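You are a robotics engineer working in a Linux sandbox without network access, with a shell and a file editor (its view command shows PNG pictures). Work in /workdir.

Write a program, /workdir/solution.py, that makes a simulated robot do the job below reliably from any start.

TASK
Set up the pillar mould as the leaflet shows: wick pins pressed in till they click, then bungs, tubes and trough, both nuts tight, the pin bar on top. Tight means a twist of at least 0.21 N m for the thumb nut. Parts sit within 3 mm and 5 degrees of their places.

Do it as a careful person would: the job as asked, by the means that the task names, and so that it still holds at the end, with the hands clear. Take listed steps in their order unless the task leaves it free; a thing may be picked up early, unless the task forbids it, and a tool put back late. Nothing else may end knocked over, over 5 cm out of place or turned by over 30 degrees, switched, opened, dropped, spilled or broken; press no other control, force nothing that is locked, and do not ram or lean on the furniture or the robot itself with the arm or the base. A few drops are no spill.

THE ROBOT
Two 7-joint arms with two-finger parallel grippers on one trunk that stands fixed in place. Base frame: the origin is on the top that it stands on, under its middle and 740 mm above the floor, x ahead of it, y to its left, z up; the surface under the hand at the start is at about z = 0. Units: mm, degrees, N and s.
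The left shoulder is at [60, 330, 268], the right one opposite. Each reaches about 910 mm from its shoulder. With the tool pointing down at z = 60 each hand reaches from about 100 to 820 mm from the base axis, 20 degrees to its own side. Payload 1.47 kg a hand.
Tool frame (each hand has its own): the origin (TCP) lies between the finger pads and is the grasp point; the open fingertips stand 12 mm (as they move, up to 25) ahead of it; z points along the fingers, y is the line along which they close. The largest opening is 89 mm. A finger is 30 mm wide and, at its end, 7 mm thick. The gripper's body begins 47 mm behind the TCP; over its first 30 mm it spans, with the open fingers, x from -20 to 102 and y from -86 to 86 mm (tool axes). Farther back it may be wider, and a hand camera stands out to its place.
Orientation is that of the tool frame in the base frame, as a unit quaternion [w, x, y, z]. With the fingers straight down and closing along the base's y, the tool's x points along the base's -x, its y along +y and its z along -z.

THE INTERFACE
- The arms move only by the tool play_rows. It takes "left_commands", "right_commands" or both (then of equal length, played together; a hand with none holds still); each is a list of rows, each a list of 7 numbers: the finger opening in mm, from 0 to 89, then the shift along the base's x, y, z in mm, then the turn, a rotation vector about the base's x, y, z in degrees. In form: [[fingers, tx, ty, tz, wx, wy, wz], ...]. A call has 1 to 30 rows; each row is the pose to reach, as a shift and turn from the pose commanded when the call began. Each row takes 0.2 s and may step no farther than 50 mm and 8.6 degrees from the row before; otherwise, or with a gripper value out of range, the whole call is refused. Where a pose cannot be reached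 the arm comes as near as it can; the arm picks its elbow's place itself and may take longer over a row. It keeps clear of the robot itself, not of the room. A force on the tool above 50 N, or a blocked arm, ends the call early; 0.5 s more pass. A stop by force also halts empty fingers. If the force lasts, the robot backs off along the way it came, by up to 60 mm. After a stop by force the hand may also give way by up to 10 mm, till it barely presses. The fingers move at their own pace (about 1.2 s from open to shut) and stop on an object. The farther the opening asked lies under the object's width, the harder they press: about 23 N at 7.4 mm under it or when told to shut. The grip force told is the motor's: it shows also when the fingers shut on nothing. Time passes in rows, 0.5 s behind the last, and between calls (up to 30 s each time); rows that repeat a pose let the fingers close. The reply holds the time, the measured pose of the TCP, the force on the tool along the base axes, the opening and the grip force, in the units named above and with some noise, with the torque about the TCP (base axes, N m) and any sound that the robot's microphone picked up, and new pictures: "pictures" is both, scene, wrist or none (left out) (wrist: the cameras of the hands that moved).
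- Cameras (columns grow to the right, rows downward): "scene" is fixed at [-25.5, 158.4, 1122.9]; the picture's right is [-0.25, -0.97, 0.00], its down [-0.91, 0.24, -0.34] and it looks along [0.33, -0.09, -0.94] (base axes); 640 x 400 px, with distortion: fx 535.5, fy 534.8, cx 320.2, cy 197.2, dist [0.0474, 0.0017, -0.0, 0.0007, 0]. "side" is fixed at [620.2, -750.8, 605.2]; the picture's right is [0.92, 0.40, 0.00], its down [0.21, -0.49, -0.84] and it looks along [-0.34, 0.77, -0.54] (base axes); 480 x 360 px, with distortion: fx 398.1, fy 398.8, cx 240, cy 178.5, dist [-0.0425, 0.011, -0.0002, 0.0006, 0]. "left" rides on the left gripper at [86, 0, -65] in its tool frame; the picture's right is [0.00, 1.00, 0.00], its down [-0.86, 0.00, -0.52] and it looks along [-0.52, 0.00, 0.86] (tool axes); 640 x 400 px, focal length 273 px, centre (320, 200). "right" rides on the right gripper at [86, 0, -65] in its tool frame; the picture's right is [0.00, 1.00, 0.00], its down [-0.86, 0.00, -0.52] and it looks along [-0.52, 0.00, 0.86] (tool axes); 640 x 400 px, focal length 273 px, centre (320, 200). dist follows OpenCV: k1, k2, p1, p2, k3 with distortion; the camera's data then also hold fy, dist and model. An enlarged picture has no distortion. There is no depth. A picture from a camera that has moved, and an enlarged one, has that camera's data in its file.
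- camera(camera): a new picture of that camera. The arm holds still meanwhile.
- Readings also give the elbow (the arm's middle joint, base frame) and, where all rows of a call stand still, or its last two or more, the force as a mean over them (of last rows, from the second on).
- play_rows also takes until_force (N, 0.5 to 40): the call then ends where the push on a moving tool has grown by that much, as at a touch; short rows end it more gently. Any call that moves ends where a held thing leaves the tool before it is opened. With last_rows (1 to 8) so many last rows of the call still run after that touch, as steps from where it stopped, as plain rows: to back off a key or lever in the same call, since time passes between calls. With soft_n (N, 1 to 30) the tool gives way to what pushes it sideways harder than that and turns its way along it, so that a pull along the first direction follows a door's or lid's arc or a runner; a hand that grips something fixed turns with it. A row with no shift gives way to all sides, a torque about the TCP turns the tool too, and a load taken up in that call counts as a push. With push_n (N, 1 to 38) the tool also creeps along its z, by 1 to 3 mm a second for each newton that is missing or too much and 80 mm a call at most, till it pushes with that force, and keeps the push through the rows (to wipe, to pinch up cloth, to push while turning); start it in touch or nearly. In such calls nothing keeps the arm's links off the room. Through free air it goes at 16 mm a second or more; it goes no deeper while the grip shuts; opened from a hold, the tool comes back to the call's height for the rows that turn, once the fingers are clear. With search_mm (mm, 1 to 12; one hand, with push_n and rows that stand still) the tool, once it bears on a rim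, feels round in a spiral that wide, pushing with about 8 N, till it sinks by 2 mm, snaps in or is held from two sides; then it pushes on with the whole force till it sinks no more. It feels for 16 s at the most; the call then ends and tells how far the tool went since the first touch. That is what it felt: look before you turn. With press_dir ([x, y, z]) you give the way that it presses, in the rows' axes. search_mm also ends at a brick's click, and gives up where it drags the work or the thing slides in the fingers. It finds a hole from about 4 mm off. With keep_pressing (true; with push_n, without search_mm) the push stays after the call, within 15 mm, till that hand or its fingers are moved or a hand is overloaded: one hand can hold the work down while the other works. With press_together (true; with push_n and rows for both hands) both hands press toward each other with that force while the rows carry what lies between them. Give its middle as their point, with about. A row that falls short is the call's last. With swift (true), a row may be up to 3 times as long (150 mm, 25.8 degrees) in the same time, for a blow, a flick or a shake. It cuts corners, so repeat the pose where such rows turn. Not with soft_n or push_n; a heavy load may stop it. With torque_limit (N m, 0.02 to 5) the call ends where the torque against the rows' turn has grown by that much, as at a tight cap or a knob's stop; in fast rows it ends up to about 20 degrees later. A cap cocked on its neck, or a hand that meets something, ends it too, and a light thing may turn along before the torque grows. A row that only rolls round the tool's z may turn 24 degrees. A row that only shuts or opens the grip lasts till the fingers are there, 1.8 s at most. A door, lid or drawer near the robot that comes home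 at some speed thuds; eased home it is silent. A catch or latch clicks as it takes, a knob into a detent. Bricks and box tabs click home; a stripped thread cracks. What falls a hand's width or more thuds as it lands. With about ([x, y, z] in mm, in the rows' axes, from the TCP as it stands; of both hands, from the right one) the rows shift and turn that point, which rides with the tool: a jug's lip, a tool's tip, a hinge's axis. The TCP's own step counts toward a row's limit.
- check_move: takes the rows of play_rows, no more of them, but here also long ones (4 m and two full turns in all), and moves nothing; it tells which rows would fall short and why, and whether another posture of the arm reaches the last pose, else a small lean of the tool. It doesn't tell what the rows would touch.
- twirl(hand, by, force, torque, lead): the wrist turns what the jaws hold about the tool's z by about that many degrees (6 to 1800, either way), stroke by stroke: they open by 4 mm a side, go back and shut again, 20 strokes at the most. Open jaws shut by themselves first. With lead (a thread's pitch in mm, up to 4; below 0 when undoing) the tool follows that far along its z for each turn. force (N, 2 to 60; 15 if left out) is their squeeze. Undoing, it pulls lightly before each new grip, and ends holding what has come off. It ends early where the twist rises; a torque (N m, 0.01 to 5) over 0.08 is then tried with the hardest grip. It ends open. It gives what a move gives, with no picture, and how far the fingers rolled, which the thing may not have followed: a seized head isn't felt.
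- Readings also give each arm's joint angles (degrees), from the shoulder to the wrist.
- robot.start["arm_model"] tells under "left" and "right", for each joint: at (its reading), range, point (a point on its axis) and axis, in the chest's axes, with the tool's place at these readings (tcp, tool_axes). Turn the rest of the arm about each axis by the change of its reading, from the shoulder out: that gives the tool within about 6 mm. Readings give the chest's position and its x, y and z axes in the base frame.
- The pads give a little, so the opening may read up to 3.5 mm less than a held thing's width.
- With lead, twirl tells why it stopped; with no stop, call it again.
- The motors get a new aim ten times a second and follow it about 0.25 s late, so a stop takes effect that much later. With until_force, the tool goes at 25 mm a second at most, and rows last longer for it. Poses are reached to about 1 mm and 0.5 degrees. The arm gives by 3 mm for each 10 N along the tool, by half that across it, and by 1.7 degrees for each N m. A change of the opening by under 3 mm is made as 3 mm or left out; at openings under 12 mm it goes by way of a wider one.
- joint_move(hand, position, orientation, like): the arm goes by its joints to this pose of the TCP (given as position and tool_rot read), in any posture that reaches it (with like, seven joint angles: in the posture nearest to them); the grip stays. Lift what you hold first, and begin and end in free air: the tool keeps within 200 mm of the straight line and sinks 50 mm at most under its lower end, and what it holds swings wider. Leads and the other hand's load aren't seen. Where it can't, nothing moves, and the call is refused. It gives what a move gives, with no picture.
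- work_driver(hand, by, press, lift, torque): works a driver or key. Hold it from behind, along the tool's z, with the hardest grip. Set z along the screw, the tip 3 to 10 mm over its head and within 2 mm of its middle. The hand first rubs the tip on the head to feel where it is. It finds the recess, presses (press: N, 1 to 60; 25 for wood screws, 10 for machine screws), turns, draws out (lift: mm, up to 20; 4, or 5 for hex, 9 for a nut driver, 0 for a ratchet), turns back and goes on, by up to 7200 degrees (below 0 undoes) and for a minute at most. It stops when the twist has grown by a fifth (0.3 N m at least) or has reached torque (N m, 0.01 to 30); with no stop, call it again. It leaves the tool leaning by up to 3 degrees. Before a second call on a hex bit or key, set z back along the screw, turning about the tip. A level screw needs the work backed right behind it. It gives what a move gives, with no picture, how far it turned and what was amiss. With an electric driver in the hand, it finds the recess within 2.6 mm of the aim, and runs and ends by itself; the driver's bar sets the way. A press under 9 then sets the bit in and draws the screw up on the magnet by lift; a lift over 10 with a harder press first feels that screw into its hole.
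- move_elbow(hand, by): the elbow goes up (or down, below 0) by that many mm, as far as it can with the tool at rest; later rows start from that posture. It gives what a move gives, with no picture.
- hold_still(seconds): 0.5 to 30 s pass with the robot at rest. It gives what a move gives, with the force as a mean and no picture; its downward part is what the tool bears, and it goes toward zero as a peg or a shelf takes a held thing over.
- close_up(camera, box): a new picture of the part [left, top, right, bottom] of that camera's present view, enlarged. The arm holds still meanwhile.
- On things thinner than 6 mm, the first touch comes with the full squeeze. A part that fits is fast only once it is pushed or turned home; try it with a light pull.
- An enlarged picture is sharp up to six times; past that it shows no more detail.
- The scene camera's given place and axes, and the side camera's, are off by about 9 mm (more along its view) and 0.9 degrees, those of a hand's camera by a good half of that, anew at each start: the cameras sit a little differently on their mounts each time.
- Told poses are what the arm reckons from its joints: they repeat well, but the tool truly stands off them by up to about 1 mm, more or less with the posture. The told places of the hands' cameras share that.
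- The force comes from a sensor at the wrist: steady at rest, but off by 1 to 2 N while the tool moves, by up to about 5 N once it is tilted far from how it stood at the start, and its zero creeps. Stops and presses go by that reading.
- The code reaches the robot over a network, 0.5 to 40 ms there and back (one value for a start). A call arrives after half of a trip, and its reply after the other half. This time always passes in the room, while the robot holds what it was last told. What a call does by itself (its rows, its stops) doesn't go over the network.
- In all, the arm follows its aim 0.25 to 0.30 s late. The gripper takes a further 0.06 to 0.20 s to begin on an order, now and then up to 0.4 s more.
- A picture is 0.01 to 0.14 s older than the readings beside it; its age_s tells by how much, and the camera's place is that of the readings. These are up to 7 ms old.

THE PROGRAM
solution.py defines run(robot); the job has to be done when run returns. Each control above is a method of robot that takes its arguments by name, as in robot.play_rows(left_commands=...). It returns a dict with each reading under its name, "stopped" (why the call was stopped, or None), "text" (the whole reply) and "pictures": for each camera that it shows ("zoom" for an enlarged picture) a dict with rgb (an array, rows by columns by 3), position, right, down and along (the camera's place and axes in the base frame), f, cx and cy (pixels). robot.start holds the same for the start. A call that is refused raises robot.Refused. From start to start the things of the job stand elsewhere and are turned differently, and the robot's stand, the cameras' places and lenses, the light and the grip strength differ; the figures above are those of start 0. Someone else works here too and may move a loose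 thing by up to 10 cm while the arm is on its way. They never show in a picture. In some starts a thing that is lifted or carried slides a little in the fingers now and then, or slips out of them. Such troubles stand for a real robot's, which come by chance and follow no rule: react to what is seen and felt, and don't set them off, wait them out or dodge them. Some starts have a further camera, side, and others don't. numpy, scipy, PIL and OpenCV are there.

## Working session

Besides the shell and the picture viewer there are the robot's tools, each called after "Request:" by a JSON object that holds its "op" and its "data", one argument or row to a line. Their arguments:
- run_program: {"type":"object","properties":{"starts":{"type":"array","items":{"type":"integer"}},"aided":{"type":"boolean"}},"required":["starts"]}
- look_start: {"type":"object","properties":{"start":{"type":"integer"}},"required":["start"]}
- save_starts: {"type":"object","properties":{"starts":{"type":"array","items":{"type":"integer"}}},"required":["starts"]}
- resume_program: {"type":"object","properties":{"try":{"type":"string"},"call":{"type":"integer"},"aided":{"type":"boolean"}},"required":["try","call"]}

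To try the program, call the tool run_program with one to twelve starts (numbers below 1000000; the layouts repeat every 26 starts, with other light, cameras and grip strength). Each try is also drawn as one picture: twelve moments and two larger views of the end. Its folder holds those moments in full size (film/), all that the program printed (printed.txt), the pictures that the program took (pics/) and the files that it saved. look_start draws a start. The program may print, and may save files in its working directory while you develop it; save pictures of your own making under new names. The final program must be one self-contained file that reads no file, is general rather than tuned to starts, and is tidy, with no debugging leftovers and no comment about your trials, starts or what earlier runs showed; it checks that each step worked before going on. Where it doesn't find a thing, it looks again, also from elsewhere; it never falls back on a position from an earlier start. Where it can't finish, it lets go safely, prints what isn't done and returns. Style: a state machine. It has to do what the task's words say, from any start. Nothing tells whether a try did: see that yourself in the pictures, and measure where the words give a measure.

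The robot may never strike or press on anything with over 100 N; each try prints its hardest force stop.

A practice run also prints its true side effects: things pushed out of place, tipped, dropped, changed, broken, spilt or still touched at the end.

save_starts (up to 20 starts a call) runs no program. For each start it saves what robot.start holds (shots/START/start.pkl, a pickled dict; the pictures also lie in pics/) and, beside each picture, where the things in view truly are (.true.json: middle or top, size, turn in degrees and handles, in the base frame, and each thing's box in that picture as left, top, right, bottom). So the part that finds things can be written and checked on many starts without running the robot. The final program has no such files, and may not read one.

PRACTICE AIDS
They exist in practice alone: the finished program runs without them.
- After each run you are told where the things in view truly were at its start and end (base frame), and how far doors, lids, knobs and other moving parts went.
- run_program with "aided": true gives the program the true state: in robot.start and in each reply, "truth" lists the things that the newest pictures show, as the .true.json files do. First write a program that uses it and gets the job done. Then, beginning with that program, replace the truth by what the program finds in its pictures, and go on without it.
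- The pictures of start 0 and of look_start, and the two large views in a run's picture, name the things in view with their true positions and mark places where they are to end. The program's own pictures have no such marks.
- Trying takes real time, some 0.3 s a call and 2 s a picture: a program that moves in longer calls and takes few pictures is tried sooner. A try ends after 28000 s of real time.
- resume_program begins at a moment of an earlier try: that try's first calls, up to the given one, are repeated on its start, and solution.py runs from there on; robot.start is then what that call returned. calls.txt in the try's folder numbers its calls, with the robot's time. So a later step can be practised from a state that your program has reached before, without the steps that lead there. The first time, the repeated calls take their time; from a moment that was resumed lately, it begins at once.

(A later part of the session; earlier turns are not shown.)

```bash
cd /workdir && cat src/c_pose.py src/d_arm.py
```

```text
# ---------------------------------------------------------------- things that have fallen

FLANKS = {PIN: 3.6, TUBE: 15.5}
BORES = {BUNG: (5.5, 2.25), NUT: (3.7, 3.7)}


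def climb(score, middles, axes, length, reach):
    """Improves poses by random steps that shrink from reach mm; gives the best one and its score."""
    chance = np.random.default_rng(0)
    for size in np.geomspace(reach, 0.25, 30):
        steps = chance.normal(0, size, (2, len(axes), max(24, 400 // len(axes)), 3))
        steps[:, :, 0] = 0
        middles, axes = middles[:, None] + 0.6 * steps[0], unit(axes[:, None] + steps[1] * 2 / length)
        values = score(middles.reshape(-1, 3), axes.reshape(-1, 3), size).reshape(steps.shape[1:3])
        kept = np.argsort(-values.max(1))[:max(len(values) * 7 // 8, 1)]
        middles, axes = (part[kept, values[kept].argmax(1)] for part in (middles, axes))
    return middles[0], axes[0], float(values.max())


def lump_layers(view, kind):
    """Where the picture has the colour of a bung or a nut (0 to 1), and the logarithm of its red."""
    colours = cv2.GaussianBlur(view.rgb, (0, 0), 0.8)
    quality = qualities(colours, view.wood)
    mask = 2 * quality["red"] - 0.3
    if kind is NUT:
        mask = np.clip((np.log((colours[..., 1] + 2) / (colours[..., 2] + 2)) - view.wood[1] - 0.32) / 0.3, 0, 1)
        mask = np.maximum(mask, quality["brass"] * np.minimum(8 * cv2.GaussianBlur(mask, (0, 0), view.f / 60), 1))
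    return np.clip(mask, 0, 1).astype(np.float32), np.log(colours[..., 0] + 8)


def lump_score(kind, views, layers, middles, axes, blur):
    """How well the outline and the bore of a bung or nut in these poses fit the pictures."""
    heights, radii = (np.array(RIMS[kind]) - [kind.height / 2, 0]).T
    total = 0.0
    for view, (mask, light) in zip(views, layers):
        sight = unit(middles[0] - view.place)
        across = unit(np.cross(sight, view.axes[1]))
        ways = heading(np.arange(0, 360, 15.0))[:, :2] @ np.array([across, np.cross(sight, across)])
        along, facing = axes @ ways.T, -axes @ sight
        spokes = ways - along[..., None] * axes[:, None]
        rim = (along[..., None] * heights + np.linalg.norm(spokes, axis=-1)[..., None] * radii).argmax(-1)
        spokes = unit(spokes)
        points = middles[:, None] + heights[rim, None] * axes[:, None] + radii[rim, None] * spokes
        for step in (0.5 + 0.4 * blur, 1.5 + blur):
            total += (view.sample(points - step * ways, mask) - 0.5 * view.sample(points + step * ways, mask)).mean(1) / 2
        end = (middles + np.sign(facing)[:, None] * axes * kind.height / 2)[:, None]
        bore = np.take(BORES[kind], (facing > 0).astype(int))[:, None, None]
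        inside, outside = (view.sample(end + radius * spokes[:, ::2], light) for radius in (0.6 * bore, bore + 1.2 + 0.6 * blur))
        total += 0.4 * np.minimum(2 * np.abs(facing), 1) * (np.clip((outside - inside) / 0.6, -1, 1).mean(1) - 0.4)
    lowest = (middles[:, 2:] + axes[:, 2:] * heights - np.hypot(axes[:, :1], axes[:, 1:2]) * radii).min(1)
    return total / len(views) + 0.03 * np.minimum(lowest + 1.5, 0)


def find_lumps(kind, views, centre, half):
    """Bungs or nuts round centre, however they lie, as (middle, axis, score)."""
    layers = [lump_layers(view, kind) for view in views]
    side, heights = np.arange(-half, half + 1, 3.0), np.arange(4, 150, 3.0)
    grid = at(centre, 0) + np.stack(np.meshgrid(side, side, heights, indexing="ij"), -1)
    axes = unit(np.array([way for way in product((-1, 0, 1), repeat=3) if any(way)] + 3 * [UP, -UP]))
    found, hints, untried = [], [mask.copy() for mask, _ in layers], np.ones(grid.shape[:3], bool)
    for _ in range(8):
        hull = np.sort([view.sample(grid.reshape(-1, len(heights), 3), hint) for view, hint in zip(views, hints)], 0)
        hull = (0.4 * hull[0] + 0.6 * hull[1]).reshape(untried.shape)
        peak, bulk = best_place((gaussian_filter(hull, 2.2) - 0.6 * gaussian_filter(hull, (8, 8, 2))) * untried, grid)
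        if bulk < 0.22:
            break
        middle, axis, score = climb(partial(lump_score, kind, views, layers), np.tile(peak, (len(axes), 1)), axes, 40, 4.0)
        found.append((middle, axis, score))
        untried &= np.linalg.norm(grid - peak, axis=-1) > 14
        for view, hint in zip(views, hints) if score > 0.75 else ():
            cv2.circle(hint, view.project(middle).astype(int).tolist(), int(17 / view.grain(middle)), 0, -1)
    return found


def unlike(one, other):
    """How far apart two tints are; 1 is a plain difference."""
    return np.linalg.norm((one - other) * [5.0, 5.0, 1.6], axis=-1)


def metallic(tint, wood):
    return np.clip((0.8 - (tint[..., 0] + tint[..., 1]) / (wood[0] + wood[1])) / 0.4, 0, 1)


def streak(kind, middle, left, right, wood):
    """From 0 to 1: whether these tints are bare metal that stands out from what is on both sides."""
    metal = metallic(middle, wood)
    if kind is PIN:
        return metal * np.tanh(np.minimum(unlike(middle, left), unlike(middle, right)))
    return metal * np.prod([np.tanh(np.maximum((middle - side) @ [0, -2.5, 2.5], 0)) for side in (left, right)], 0) ** 0.5


def rod_score(kind, views, middles, axes, blur):
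    """How well a pin or tube in these poses follows an even streak of bare metal that stops at both ends."""
    radius, half = kind.width / 2, kind.height / 2
    stations = np.r_[np.linspace(2 + blur - half, half - 2 - blur, 16), -half - 2 - blur, half + 2 + blur, -half - 9, half + 9]
    line, scores = middles[:, None] + stations[:, None] * axes[:, None], []
    for view in views:
        across = unit(np.cross(axes, middles - view.place))[:, None]
        face = np.cross(axes[:, None], across)
        left, right = (tints(view.sample(line + way * FLANKS[kind] * across)) for way in (-1, 1))
        lanes = np.array([tints(view.sample(line + radius * (share * across + np.sqrt(1 - share ** 2) * face))) for share in (-0.4, 0, 0.4)])
        found = streak(kind, lanes, left, right, view.wood).mean(0)
        if kind is PIN:
            scores.append(found[:, :16].mean(1) + 0.15 * (found[:, [0, 15]].mean(1) - 3 * found[:, 16:].mean(1)))
        else:
            even = np.exp(-1.5 * unlike(lanes[:, :, :16], np.median(lanes[:, :, :16], axis=2, keepdims=True)).mean(0))
            ends = np.tanh(unlike(lanes[:, :, [0, 15]], lanes[:, :, 16:18])) * even[:, [0, 15]]
            scores.append(0.7 * (found[:, :16] * even).mean(1) + 0.4 * ends.mean((0, 2)))
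    lowest = middles[:, 2] - half * np.abs(axes[:, 2]) - radius * np.hypot(axes[:, 0], axes[:, 1])
    return 0.7 * np.mean(scores, 0) + 0.3 * np.min(scores, 0) + 0.03 * np.minimum(lowest + 0.5, 0)


def streaks_in(view, kind, centre, half):
    """Where this picture, laid flat, shows streaks as long as a pin or tube: their ends, the likeliest first."""
    step, count, found = FLANKS[kind] / 4, round(kind.height / 4), []
    along, across = np.arange(-half, half, 4.0), np.arange(-half, half, step)
    for yaw in np.arange(0, 180, 1.5 if kind is PIN else 6):
        places = at(centre, 12) + along[:, None, None] * heading(yaw) + across[None, :, None] * heading(yaw + 90)
        tint = tints(cv2.blur(view.sample(places), (1, 3)))
        layer = streak(kind, tint, np.roll(tint, 4, 1), np.roll(tint, -4, 1), view.wood) * view.shows(places)
        score = 2.5 * cv2.blur(layer, (3, count)) - 2.25 * cv2.blur(layer, (3, count * 3 // 2))
        peaks = (score == maximum_filter(score, (count, 9))) & (score > 0.15)
        found += [(value, place, yaw) for value, place in zip(score[peaks], places[peaks])]
    kept = []
    for _, place, yaw in sorted(found, key=lambda one: -one[0]):
        if all(abs(wrap(yaw - way, 180)) > 12 or apart(place, other) > 0.4 * kind.height for other, way in kept):
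            kept.append((place, yaw))
    return [place + np.outer([-0.5, 0.5], kind.height * heading(yaw)) for place, yaw in kept[:4]]


def find_rods(kind, views, centre, half):
    """Pins or tubes that lie round centre, as (middle, axis, score)."""
    score, found = partial(rod_score, kind, views), []
    heights = np.array(list(product(np.r_[0:30:2.0, 30:70:4.0] + kind.width / 2, repeat=2)))
    for view in views:
        for ends in streaks_in(view, kind, centre, half + 0.8 * kind.height):
            first, second = (view.at_height(end, z[:, None]) for end, z in zip(ends, heights.T))
            middles, axes = (first + second) / 2, unit(second - first)
            best = np.argsort(-score(middles, axes, 5))[:6]
            found.append(climb(score, middles[best], axes[best], kind.height, 2 + kind.width / 6))
    return found


def find_standing_tubes(views, centre, half):
    """Tubes that stand round centre, on the table or on something, as (middle, axis, score)."""
    layers = [overhead(views, at(centre, z + TUBE.height), half + 25, 1.0) for z in np.arange(0, 40, 2.0)]
    score = np.array([round_score(TUBE, maps, 1.0) for maps, _ in layers])
    peaks = (score == maximum_filter(score, (41, 25, 25))) & (score > 0.5)
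    tops = np.array([places for _, places in layers])[peaks]
    return [(top - TUBE.height / 2 * UP, UP, value) for top, value in zip(tops, score[peaks])]


def locate(kind, views, centre, half, strictness=1.0):
    """The things of this kind that views from several sides show round centre, the likeliest first."""
    if len(views) < 2:
        return []
    if kind.long:
        return [Thing(pose.centre, pose.yaw, kind) for z in (0, kind.seat) for pose in search(kind, views, at(centre, z), half, 0.4)]
    found = (find_lumps if kind in BORES else find_rods)(kind, views, centre, half)
    found += find_standing_tubes(views, centre, half) if kind is TUBE else []
    things = []
    for middle, axis, score in sorted(found, key=lambda one: -one[2]):
        if score > strictness * (0.55 if kind is TUBE else 0.67) and all(apart(middle, other.middle()) > 15 for other in things):
            foot = middle - kind.height / 2 * axis
            level = next((z for z in (0, BASE.height, BLOCK.height) if abs(foot[2] - z) < 2.5), foot[2])
            things.append(Thing(at(middle, level), 0.0, kind) if axis[2] > 0.97 else Fallen(foot, bearing(axis), kind, axis))
    return things


def pointedness(view, end, outward):
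    """From -1 to 1: whether a pin's end near this place is blunt or pointed; 0 where the picture doesn't tell."""
    along, across = np.arange(-22, 14, 0.25), np.arange(-4.5, 4.6, 0.25)
    strip = end + along[:, None, None] * outward + across[:, None] * unit(np.cross(outward, end - view.place))
    widths = metallic(tints(cv2.GaussianBlur(view.sample(strip), (0, 0), 1.0)), view.wood).sum(1) / 4
    tip = 52 + int(np.argmax(widths[52:-12] < 0.7))
    shaft = widths[tip - 52:tip - 28]
    if not view.shows(strip).all() or view.behind_fingers(end) or not 2 < shaft.min() < shaft.max() < 5.6 or widths[tip:tip + 8].max() > 0.7:
        return 0.0
    return float(np.clip((0.8 - widths[tip - 14:tip - 2].mean() / shaft.mean()) / 0.12, -1, 1))
# ---------------------------------------------------------------- the arms

class Chain:
    """One arm's kinematics, from the model that the robot gives at the start."""

    def __init__(self, start, name):
        model, chest = start["arm_model"][name], np.array(start["chest position"], float)
        to_base = np.array(start["chest axes"], float).T
        self.zero, self.limits = np.array(model["at"], float), np.array(model["range"], float)
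        self.points = np.array(model["point"], float) @ to_base.T + chest
        self.axes = np.array(model["axis"], float) @ to_base.T
        self.axes /= np.linalg.norm(self.axes, axis=1, keepdims=True)
        self.tcp = to_base @ model["tcp"] + chest
        self.tool = Rotation.from_matrix(to_base @ np.array(model["tool_axes"], float).T).as_matrix()

    def forward(self, joints):
        """The joints' points and axes, the TCP and the tool's axes at these angles."""
        turns = turn(self.axes * (joints - self.zero)[:, None])
        spin, shift, points, axes = np.eye(3), np.zeros(3), [], []
        for point, axis, own in zip(self.points, self.axes, turns):
            points.append(spin @ point + shift)
            axes.append(spin @ axis)
            spin = spin @ own
            shift = points[-1] - spin @ point
        return np.array(points), np.array(axes), spin @ self.tcp + shift, spin @ self.tool

    def inverse(self, place, tool, seed, locked=2):
        """Angles near the seed that reach the pose without rolling the upper arm, or None."""
        joints = np.array(seed, float)
        freedom = np.where(np.arange(7) == locked, 0.02, 1.0)
        for _ in range(40):
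            points, axes, tcp, now = self.forward(joints)
            miss = np.r_[(place - tcp) / 300, np.radians(turn_of(tool @ now.T))]
            if np.linalg.norm(miss) < 1e-3:
                joints[6] = wrap(joints[6])
                inside = (joints > self.limits[:, 0] + 2) & (joints < self.limits[:, 1] - 2)
                return joints if inside.all() else None
            slope = np.vstack([np.cross(axes, tcp - points).T / 300, axes.T]) * freedom
            step = np.degrees(freedom * (slope.T @ np.linalg.solve(slope @ slope.T + 1e-3 * np.eye(6), miss)))
            joints += step * min(1.0, 25 / np.abs(step).max())
        return None


class Stuck(Exception):
    """The job cannot go on."""


class Slipped(Exception):
    """The held thing has left the fingers."""


class Hand:
    """One arm with its gripper and camera. It keeps the pose last commanded as its aim."""

    def __init__(self, robot, name, sounds):
        self.robot, self.name, self.side = robot, name, 1 if name == "left" else -1
        self.chain = Chain(robot.start, name)
        self.shoulder = at(self.chain.points[0], 0)
        self.mount, self.wood, self.opening, self.loaded, self.sounds = np.zeros(6), None, 89.0, False, sounds
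        self.read(robot.start)
        self.aim, self.aim_tool = self.place, self.tool

    def read(self, reply):
        w, x, y, z = reply[self.name + "_tool_rot"]
        self.place, self.tool = np.array(reply[self.name + "_position"], float), Rotation.from_quat([x, y, z, w]).as_matrix()
        self.joints, self.gap = np.array(reply[self.name + "_joint angles"], float), reply[self.name + "_finger_gap"]
        self.stopped, self.text = reply["stopped"], reply["text"]
        self.touched = "as much as was asked" in self.text
        self.sounds += re.findall(r"\w+", " ".join(re.findall(r"heard: (.*)", self.text)))
        if self.loaded and ("left the tool" in self.text or self.gap < self.opening + 1.5):
            self.aim, self.aim_tool, self.loaded = self.place, self.tool, False
            raise Slipped

    def follow(self, reply, place, tool, straight=True):
        """Takes in the reply to a move toward this pose, and tells whether the hand got there.

        The motors ignore the last millimetre of a move, so only a miss across its way corrects the aim.
        """
        way = place - self.aim
        self.read(reply)
        miss, twist = self.place - place, turn_of(self.tool @ tool.T)
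        short = way * (miss @ way) / max(way @ way, 1.0)
        arrived = not self.stopped and np.linalg.norm(miss) < 4 and np.linalg.norm(twist) < 2
        if arrived:
            trust = (0.3 if np.linalg.norm(miss - short) < 1 else 0.7) * (straight and np.linalg.norm(way) > 5)
            self.aim, self.aim_tool = place + trust * (miss - short), turn(trust * twist) @ tool
        elif self.touched and np.linalg.norm(twist) < 2:
            self.aim, self.aim_tool = place + short, tool
        else:
            self.aim, self.aim_tool = self.place, self.tool
        return arrived

    def is_at(self, place, tool):
        return np.linalg.norm(place - self.aim) < 1.5 and np.linalg.norm(turn_of(tool @ self.aim_tool.T)) < 0.7

    def eye(self):
        return self.place + self.tool @ (CAMERA_AT + self.mount[:3])

    def azimuth(self, place):
        return bearing(place - self.shoulder)

    def posture(self, place, tool):
        """The joint angles for this pose with the arm in an upright plane, or None."""
        return self.chain.inverse(place, tool, [-self.side * self.azimuth(place), -10, 0, 140, 0, 50, 0])

    def row(self, place, tool):
        return [float(value) for value in (self.opening, *(place - self.aim), *turn_of(tool @ self.aim_tool.T))]

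    def reaches(self, places, tool):
        reply = self.robot.check_move(**{self.name + "_commands": [self.row(place, tool) for place in places]})
        return "fall short" not in reply["text"]

    def move(self, place, tool=None, step=40.0, **options):
        """Goes straight to the pose, step mm a row; False where it was stopped or fell short."""
        tool = self.aim_tool if tool is None else tool
        while True:
            whole = np.array(self.row(place, tool))
            if np.abs(whole[1:]).max() < 0.12:
                return True
            count = int(max(1, np.ceil(np.linalg.norm(whole[1:4]) / step), np.ceil(np.linalg.norm(whole[4:]) / 7.5)))
            rows = [np.r_[whole[0], whole[1:] * k / count] for k in range(1, min(count, 30) + 1)]
            reply = self.robot.play_rows(**{self.name + "_commands": [row.tolist() for row in rows]}, **options)
            arrived = self.follow(reply, self.aim + rows[-1][1:4], turn(rows[-1][4:]) @ self.aim_tool)
            if not arrived or count <= 30:
                return arrived

    def feel(self, place, tool=None, force=4.0, step=5.0):
        """Goes slowly to the pose; False where it touched something on the way."""
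        return self.move(place, tool, step, until_force=force)

    def push(self, place, tool, force):
        """Presses down for a moment, steering back to this pose, off which the load bends the arm."""
        shift, twist = at(place - self.place, 0), turn_of(tool @ self.tool.T)
        rows = [[self.opening, *map(float, share * np.r_[shift, twist])] for share in (0.4, 0.8, 1, 1)]
        self.read(self.robot.play_rows(**{self.name + "_commands": rows}, push_n=force, press_dir=[0, 0, -1]))
        self.aim, self.aim_tool = at(self.aim + shift, self.place[2]), turn(twist) @ self.aim_tool

    def wipe(self, stroke, force):
        """Moves level by this stroke while it presses down."""
        rows = [[self.opening, *map(float, share * stroke), 0.0, 0.0, 0.0] for share in np.linspace(-0.3, 1, 14).clip(0)]
        self.read(self.robot.play_rows(**{self.name + "_commands": rows}, push_n=force, press_dir=[0, 0, -1]))
        self.aim, self.aim_tool = self.place, self.tool

    def swing(self, place, tool):
        """Goes by the joints to the pose; False where the arm finds no way."""
        x, y, z, w = Rotation.from_matrix(tool).as_quat().tolist()
        try:
            reply = self.robot.joint_move(hand=self.name, position=place.tolist(), orientation=[w, x, y, z],
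                                          like=self.posture(place, tool).tolist())
        except self.robot.Refused:
            self.stopped = None
            return False
        if not reply["stopped"]:
            self.read(reply)
            reply = self.robot.hold_still(seconds=0.5)
        return self.follow(reply, place, tool, straight=False)

    def grip(self, opening):
        self.opening, self.loaded = float(opening), False
        self.read(self.robot.play_rows(**{self.name + "_commands": [self.row(self.aim, self.aim_tool)] * 2}))

    def twirl(self, **options):
        self.read(self.robot.twirl(hand=self.name, **options))
        self.aim, self.aim_tool, self.opening = self.place, self.tool, float(self.gap)

    def look(self, target=None, span=None):
        """A picture: the whole view, or enlarged so that it shows span mm round the target."""
        seen = None if target is None else (turn(self.mount[3:]) @ CAMERA_AXES
                                            @ (self.tool.T @ (target - self.place) - CAMERA_AT - self.mount[:3]))
        size = 40 if seen is None else int(np.clip(np.ceil(FOCAL * span / max(seen[2], 1) / 5), 7, 40))
        if size == 40:
            reply = self.robot.camera(camera=self.name)
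        else:
            half = size * np.array([8, 5])
            middle = np.clip(PICTURE / 2 + FOCAL * seen[:2] / seen[2], half, PICTURE - half).astype(int)
            reply = self.robot.close_up(camera=self.name, box=[*map(int, middle - half), *map(int, middle + half)])
        view = View(reply["pictures"][self.name if size == 40 else "zoom"], self.place, self.gap, self.mount)
        if self.wood is not None:
            view.wood[:2] = self.wood
        return view
```

```bash
cd /workdir && cat src/e_room.py
```

```text
# ---------------------------------------------------------------- the room and the plans

def hand_boxes(opening):
    """The gripper as boxes in the tool frame that run back from it: least and most x, most y, and most z."""
    inner, reach = opening / 2, finger_reach(opening)
    corner, behind = (np.interp(opening, [0, 28, 62, 89], values) for values in ([56, 65, 78, 87], [40, 44, 56, 68]))
    return np.array([
        [-16, 16, inner + 8, reach], [-16, 16, inner + 13, reach - 9], [-16, 16, inner + 18, reach - 38],  # fingers
        [-8, 8, (inner + 18 + corner) / 2, (reach - behind) / 2 - 12], [-8, 8, corner, 8 - behind],        # their links
        [-22, 22, 50, -47], [-38, 38, 52, -90], [-56, 0, 17, -80], [-48, 48, 48, -150],                    # the body
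        [75, 108, 22, -63], [0, 108, 15, -98]]).T                                                          # the camera


HAND_CORNERS = np.array([(x, y, front) for low_x, high_x, half_y, front in (*hand_boxes(70).T, (75, 108, 22, -120))
                         for x in (low_x, high_x) for y in (-half_y, half_y)])


def hand_gaps(points, tool, opening):
    """How far each of these points, given from the TCP, stays from the gripper and from its way there."""
    low_x, high_x, half_y, front = hand_boxes(opening)
    x, y, z = np.moveaxis(points @ tool, -1, 0)[..., None]
    beyond = np.stack([np.maximum(low_x - x, x - high_x), np.abs(y) - half_y, np.maximum(z - front, -300 - z)])
    return (np.linalg.norm(np.maximum(beyond, 0), axis=0) + np.minimum(beyond.max(0), 0)).min(-1)


def hand_clearance(points, place, tool, opening):
    return float(hand_gaps(points - place, tool, opening).min(initial=99))


def hand_depths(tool, opening):
    """How far the fingertips, and the rest of the gripper, reach under the TCP."""
    low_x, high_x, _, front = hand_boxes(opening)
    depths = -front * tool[2, 2] - np.minimum(low_x * tool[2, 0], high_x * tool[2, 0])
    return depths[0], depths[3:].max()


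def grasp_path(thing, tool):
    """The TCP's places on its way to grip a thing: at carrying height, just over it, and at the grip."""
    kind = thing.kind
    grip = thing.point(z=kind.tip) - tool @ [-19 * tool[2, 0], 0, finger_reach(kind.gap)]
    over = grip + max(30, kind.height - kind.tip + 14) * UP
    return over + tool[:, 2] * max(CARRY_HEIGHT - over[2], 0) / tool[2, 2], over, grip


def load_clearance(points, thing, tool):
    """How far these points stay from a thing that is drawn away along a leaning tool."""
    high, over, grip = grasp_path(thing, tool)
    points = points[:, None] - (np.linspace(over, high, 16) - grip)
    beside, under = np.maximum(thing.outline_distance(points), 0), np.minimum(points[..., 2] - thing.centre[2], 0)
    return float(np.hypot(beside, under).min(initial=99))


class Room:
    """What is known of the table: the mould, the loose things, the leaflet and the wall."""

    def __init__(self, hands):
        self.hands, self.base, self.block, self.leaflet = hands, None, None, None
        self.edge, self.loose, self.fitted = COLUMNS[0, 1] + 170, [], set()

    def seated(self, kind, slot, foot=None):
        return Thing(self.base.point(slot, kind.seat if foot is None else foot), self.base.yaw, kind)

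    def ahead(self, kind):
        """The room as it will be when this kind's turn comes."""
        room, earlier = copy(self), ORDER[:ORDER.index(kind)]
        room.fitted = {(other, slot) for other in earlier for slot in other.slots}
        room.loose = [thing for thing in self.loose if thing.kind not in earlier]
        return room

    def standing(self):
        """Everything on the table but the leaflet."""
        mould = [self.seated(kind, slot) for kind, slots in ((POST, STUDS), (SOCKET, SOCKETS)) for slot in slots]
        return [thing for thing in (self.base, self.block, *mould, *(self.seated(*part) for part in self.fitted), *self.loose) if thing]

    def missing(self, kind):
        """How many things of this kind are neither on the mould nor known to lie anywhere."""
        return len(kind.slots) - sum(thing.kind is kind for thing in self.standing())

    def accounts_for(self, found):
        """Whether what was taken for a thing is one that is known, or only the edge of a long one."""
        ends = np.array([found.centre, found.point(z=found.kind.height)])
        return any(apart(other.middle(), found.middle()) < 15 if other.kind is found.kind else
                   found.kind is PIN and other.kind is TROUGH and np.abs(other.outline_distance(ends)).max() < 5
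                   for other in self.standing())

    def floor(self, place):
        """The height of the flat top that is under this place."""
        tops = [other.point(z=other.kind.height)[2] for other in self.standing() if other.kind.long and other.outline_distance(place) < 0]
        return max([top for top in tops if top < place[2] + 2], default=0.0)

    def settled(self, pin, pointing):
        """A lying pin as found, made level where it lies on a flat top, and turned to the way it is known to point."""
        middle, axis = pin.middle(), pin.axis
        level = self.floor(middle + 2 * UP) + PIN.width / 2
        if abs(pin.tilt() - 90) < 2.5 and middle[2] < level + 3:
            middle, axis = at(middle, level), heading(pin.yaw)
        axis = axis if axis @ pointing >= 0 else -axis
        return Fallen(middle - PIN.height / 2 * axis, bearing(axis), PIN, axis, axis @ pointing > 0.7)

    def obstacles(self, thing, known_as=None, within=230):
        """Points on all that stands near this thing, but for itself and what it is threaded on."""
        points = [other.surface() for other in self.standing() if other is not known_as and (
            other.kind.long or other in self.loose or isinstance(thing, Fallen)
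            or apart(other.centre, thing.centre) > max(thing.kind.width / 2 - 2, 3))]
        ring = heading(np.arange(0, 360, 12.0))
        for z in np.arange(10, 350, 20.0):
            points += [at(column, z) + (54 if 20 < z < 190 else 66) * ring for column in COLUMNS]
            points.append(z * UP + (52 if z < 120 else 30) * ring)
        along, z = (grid.ravel() for grid in np.meshgrid(np.arange(-150, 151, 15.0), np.arange(5, 350, 25.0)))
        points += [np.c_[thing.centre[0] + along, np.full(len(z), self.edge + WALL_GAP), z], np.c_[np.full(len(z), BACK_WALL), thing.centre[1] + along, z]]
        if self.leaflet:
            along, z = (grid.reshape(-1, 1) for grid in np.meshgrid(np.linspace(-220, 220, 45), np.linspace(0, 235, 24)))
            points.append(self.leaflet.point(along, z, LEAFLET.width / 2 - 0.65 * z))
        points = np.vstack(points)
        return points[thing.outline_distance(points) < within]

    def arm_is_clear(self, hand, joints, corners=HAND_CORNERS):
        """Whether the arm at these angles keeps off the walls, the mast and the other arm's resting place."""
        points, axes, tcp, tool = hand.chain.forward(joints)
        housings = np.vstack([points[[3, 5]] + 85 * np.abs(axes[[3, 5]]), tcp - 290 * tool[:, 2]]) + 50
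        extremes = np.vstack([housings, tcp + corners @ tool.T])[:, :2]
        line = np.vstack([np.linspace(points[3], points[5], 5), points[6], tcp - 70 * tool[:, 2]])
        other = COLUMNS[(1 + hand.side) // 2]
        return ((extremes + 12 < [BACK_WALL, self.edge + WALL_GAP]).all()
                and np.hypot(line[:, 0], line[:, 1]).min() > 105 and np.hypot(*(line - other)[:, :2].T).min() > 245)

    def wrist_is_clear(self, hand, place, tool, obstacles):
        """Whether the wrist and forearm of a leaning hand keep off the table and these points."""
        points, axes, _, _ = hand.chain.forward(hand.posture(place, tool))
        balls = np.vstack([np.linspace(points[5], points[3], 6), points[5] + np.outer([-50, 50], axes[5]), place - 250 * tool[:, 2]])
        return min(balls[:, 2].min(), np.linalg.norm(obstacles[:, None] - balls, axis=-1).min(initial=99)) > 66

    def admits(self, hand, place, tool, corners=HAND_CORNERS):
        joints = hand.posture(place, tool)
        return joints is not None and abs(joints[6]) < 162 and joints[3] > 38 and self.arm_is_clear(hand, joints, corners)

    def staging(self, hand, place, tool):
        """The nearest place from which the arm can swing freely, or None."""
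        outward = hand.azimuth(place)
        shifts = [(length * (1 + abs(np.sin(np.radians(way)))), length * heading(outward + way))
                  for length in range(30, 300, 30) for way in range(0, 360, 30)]
        for _, shift in [(0, 0)] + sorted(shifts, key=lambda one: one[0]):
            spot = place + shift
            if (spot[0] > 150 and min(apart(spot, column) for column in COLUMNS) > 265
                    and apart(spot, hand.shoulder) < 620
                    and all(self.admits(hand, place + share * shift, tool) for share in (1, 0.7, 0.5, 0.3)[:1 + 3 * np.any(shift)])):
                return spot
        return None

    def outlook(self, hand, outward, radius=380.0, lean=-15.0):
        """A pose high over the table, turned outward by this much or as nearly as the room allows."""
        for angle in sorted(range(-80, 75, 5), key=lambda angle: abs(angle - outward)):
            angle *= hand.side
            place, tool = at(hand.shoulder + radius * heading(angle), 380), attitude(angle + 180, lean)
            if self.admits(hand, place, tool):
                break
        return place, tool


@dataclass
class Plan:
    """Which hand takes which thing, how its tool stands at both ends, and how much room that leaves."""
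    hand: Hand
    thing: Thing
    lean: float
    yaw: float
    end_yaw: float
    room: float
    spot: Thing = None      # where the thing is set down on the way; None where it goes to the mould

    @property
    def end_lean(self):
        return self.lean


@dataclass
class Rescue(Plan):
    """A plan for a fallen thing, which the hand grips low down and tips toward upright."""
    grip: np.ndarray = None
    opening: float = 0.0
    tipping: float = 0.0
    drop: np.ndarray = None     # the TCP's place when the thing or a finger meets what it is put on
    slot: float = None          # the socket that a pin goes to

    @property
    def end_lean(self):
        return self.lean + self.tipping


@dataclass
class Shove(Plan):
    """A plan to push a thing into the open with the shut fingers, or to draw it there by its top."""
    start: np.ndarray = None
    stroke: np.ndarray = None
    on_top: bool = False


class Planner:
    """Chooses grips that keep the hand clear of everything, and a stop on the way where one is needed."""
    LEAST, FAIR, AMPLE = 2.0, 6.0, 14.0
    LEANS = (0.0, -15.0, 15.0, -30.0, 30.0, 40.0)

    LOWEST = {PIN: -2.0, BUNG: 72.0}    # how low the foot of a held part is taken, where that is not its seat

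    def __init__(self, room, refused):
        self.room, self.refused = room, refused

    def was_refused(self, hand, thing, lean, yaw):
        return any(hand is who and lean == how and apart(thing.middle(), where) < 15 and abs(wrap(yaw - way)) < 25
                   for who, how, where, way in self.refused)

    def stance(self, hand, thing, lean, yaws, points):
        """The roomiest of these yaws at which the hand reaches the thing, as (room, yaw), or None."""
        if not 70 < apart(thing.centre, hand.shoulder) < 740:
            return None
        ranked = []
        for yaw in yaws:
            if not self.was_refused(hand, thing, lean, yaw):
                tool = attitude(yaw, lean)
                room = min(self.AMPLE, hand_clearance(points, grasp_path(thing, tool)[2], tool, thing.kind.opening),
                           load_clearance(points, thing, tool) if lean and thing in self.room.loose else 99)
                ranked.append((room - 0.02 * abs(wrap(yaw - hand.azimuth(thing.centre) - 180)), room, yaw))
        for _, room, yaw in sorted(ranked, reverse=True):
            tool = attitude(yaw, lean)
            high, _, grip = grasp_path(thing, tool)
            if (room >= self.LEAST and all(self.room.admits(hand, place, tool) for place in (grip, high, (grip + high) / 2))
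                    and self.room.staging(hand, high, tool) is not None):
                return room, yaw
        return None

    def vantages(self, place):
        """A hand, and three of its poses from which it sees this place from well apart."""
        best = (0.0, None, ())
        for hand in sorted(self.room.hands, key=lambda hand: abs(apart(place, hand.shoulder) - 330)):
            poses = []
            for yaw, back in product(hand.azimuth(place) + 180 + np.arange(-140, 141, 20), (110, 200, 20)):
                spot, tool = at(place - back * heading(yaw), CARRY_HEIGHT), attitude(yaw)
                eye = spot + tool @ CAMERA_AT
                if (min(apart(point, column) for point in np.linspace(place, eye, 12) for column in COLUMNS) > 65
                        and min(apart(spot, column) for column in COLUMNS) > 200 and np.hypot(*spot[:2]) > 150
                        and self.room.admits(hand, spot, tool) and self.room.staging(hand, spot, tool) is not None):
                    poses.append((spot, tool, eye, abs(back - 110) + 0.1 * abs(apart(spot, hand.shoulder) - 380)))
            for trio in combinations(poses, 3):
                spread = min(250, *(apart(a[2], b[2]) for a, b in combinations(trio, 2))) - 0.2 * sum(one[3] for one in trio)
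                best = max(best, (spread, hand, [one[:2] for one in trio]), key=lambda choice: choice[0])
            if best[0] > 190:
                break
        return best[1:]

    def on_mould(self, thing):
        """A plan to grip a thing that is on the mould."""
        ways = (0, 180) if thing.kind.long else (30, -30, 150, -150)
        for hand in sorted(self.room.hands, key=lambda hand: abs(apart(thing.centre, hand.shoulder) - 380)):
            stance = self.stance(hand, thing, 0.0, [thing.yaw + way for way in ways], np.zeros((0, 3)))
            if stance:
                return Plan(hand, thing, 0.0, stance[1], stance[1], stance[0])
        raise Stuck("the mould is out of reach")

    def leans(self, kind):
        return self.LEANS[:3] if kind.long else self.LEANS

    def pick_yaws(self, thing):
        if thing.kind is PIN:
            return [thing.yaw + way for way in range(0, 360, 15) if abs(wrap(way, 180)) > 20]
        return [thing.yaw, thing.yaw + 180] if thing.kind.long else list(range(0, 360, 15))

    def direct(self, thing, slot, known_as=None):
        """The best plan that takes the thing straight to its place on the mould, or None."""
        kind, plans = thing.kind, []
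        target = self.room.seated(kind, slot, self.LOWEST.get(kind))
        here = self.room.obstacles(thing, known_as or thing)
        there = self.room.obstacles(target) if not kind.long else np.zeros((0, 3))
        ways = (0, 180) if kind.long else (30, -30, 150, -150) if kind is not NUT else (60, -60, 120, -120)
        for lean in self.leans(kind) if kind is PIN or kind.long else (0.0,):
            for hand in self.room.hands:
                pick = self.stance(hand, thing, lean, self.pick_yaws(thing), here)
                fit = pick and self.stance(hand, target, lean, [target.yaw + way for way in ways], there)
                if pick and not kind.long and (not fit or fit[0] < self.FAIR):
                    fit = self.stance(hand, target, lean, target.yaw + np.arange(0, 360, 15), there)
                if fit:
                    plans.append(Plan(hand, thing, lean, pick[1], fit[1], pick[0]))
            if any(plan.room >= self.FAIR for plan in plans):
                break
        return max(plans, default=None, key=lambda plan: plan.room - 0.02 * max(
            apart(place, plan.hand.shoulder) for place in (thing.centre, target.centre)))

    def spots(self, thing, margin=20):
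        """Free places on the table for this thing to stand, the nearest first."""
        base = self.room.base
        spots = [Thing(base.point(along, 0, across), base.yaw, thing.kind)
                 for along in range(-450, 451, 25) for across in range(-240, 241, 15)]
        fallen = [other for other in self.room.loose if isinstance(other, Fallen) and other is not thing]
        for spot in sorted(spots, key=lambda spot: apart(spot.centre, thing.middle())):
            if (130 < spot.centre[0] < 540 and min(apart(spot.centre, column) for column in COLUMNS) > 250
                    and spot.surface()[:, 1].max() < self.room.edge - 60 - margin
                    and all(spot.outline_distance(other.surface()).min() > 80 for other in fallen)
                    and spot.outline_distance(self.room.obstacles(spot, thing)).min(initial=99) > margin):
                yield spot

    def landings(self, hand, thing, lean):
        """Free places where this hand can stand the thing, each with the tool's yaw there."""
        for spot in self.spots(thing):
            drop = self.stance(hand, spot, lean, self.pick_yaws(spot), self.room.obstacles(spot, thing))
            if drop and drop[0] >= self.FAIR:
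                yield spot, drop[1]

    def relay(self, thing, slot, least):
        """A plan that sets the thing down where it can be taken to the mould when its turn comes, or None."""
        here = self.room.obstacles(thing, thing)
        later = Planner(self.room.ahead(thing.kind), self.refused) if thing.kind.long else self
        for lean in self.leans(thing.kind):
            for hand in sorted(self.room.hands, key=lambda hand: apart(thing.centre, hand.shoulder)):
                pick = self.stance(hand, thing, lean, self.pick_yaws(thing), here)
                for spot, yaw in self.landings(hand, thing, lean) if pick and pick[0] >= least else ():
                    onward = later.direct(spot, slot, thing)
                    if onward and onward.room >= self.FAIR + 4:
                        return Plan(hand, thing, lean, pick[1], yaw, pick[0], spot)
        return None

    def make_room(self, kind):
        """A plan that moves a long thing which the growing mould would put out of reach, or None."""
        for thing in self.room.loose:
            if thing.kind.long and ORDER.index(thing.kind) > ORDER.index(kind):
                plan = Planner(self.room.ahead(thing.kind), self.refused).direct(thing, 0.0)
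                if not plan or plan.room < self.FAIR:
                    plan = self.relay(thing, 0.0, self.FAIR if kind in (PIN, BUNG) else self.LEAST)
                    if plan:
                        return plan
        return None

    def plan(self, kind, slot):
        """The best way to bring a thing of this kind to this place on the mould, or None."""
        target = self.room.seated(kind, slot)
        things = sorted((thing for thing in self.room.loose if thing.kind is kind and not isinstance(thing, Fallen)),
                        key=lambda thing: apart(thing.centre, target.centre))
        best = None
        for thing in things:
            plan = self.direct(thing, slot)
            if plan and (not best or plan.room - abs(plan.lean) > best.room - abs(best.lean)):
                best = plan
            if best and best.room >= self.AMPLE and not best.lean:
                break
        if kind is PIN or best and best.room >= self.FAIR:
            return best
        leasts = (self.FAIR,) if best else (self.FAIR, self.LEAST)
        return next(filter(None, (self.relay(thing, slot, least) for least in leasts for thing in things)), best)
```

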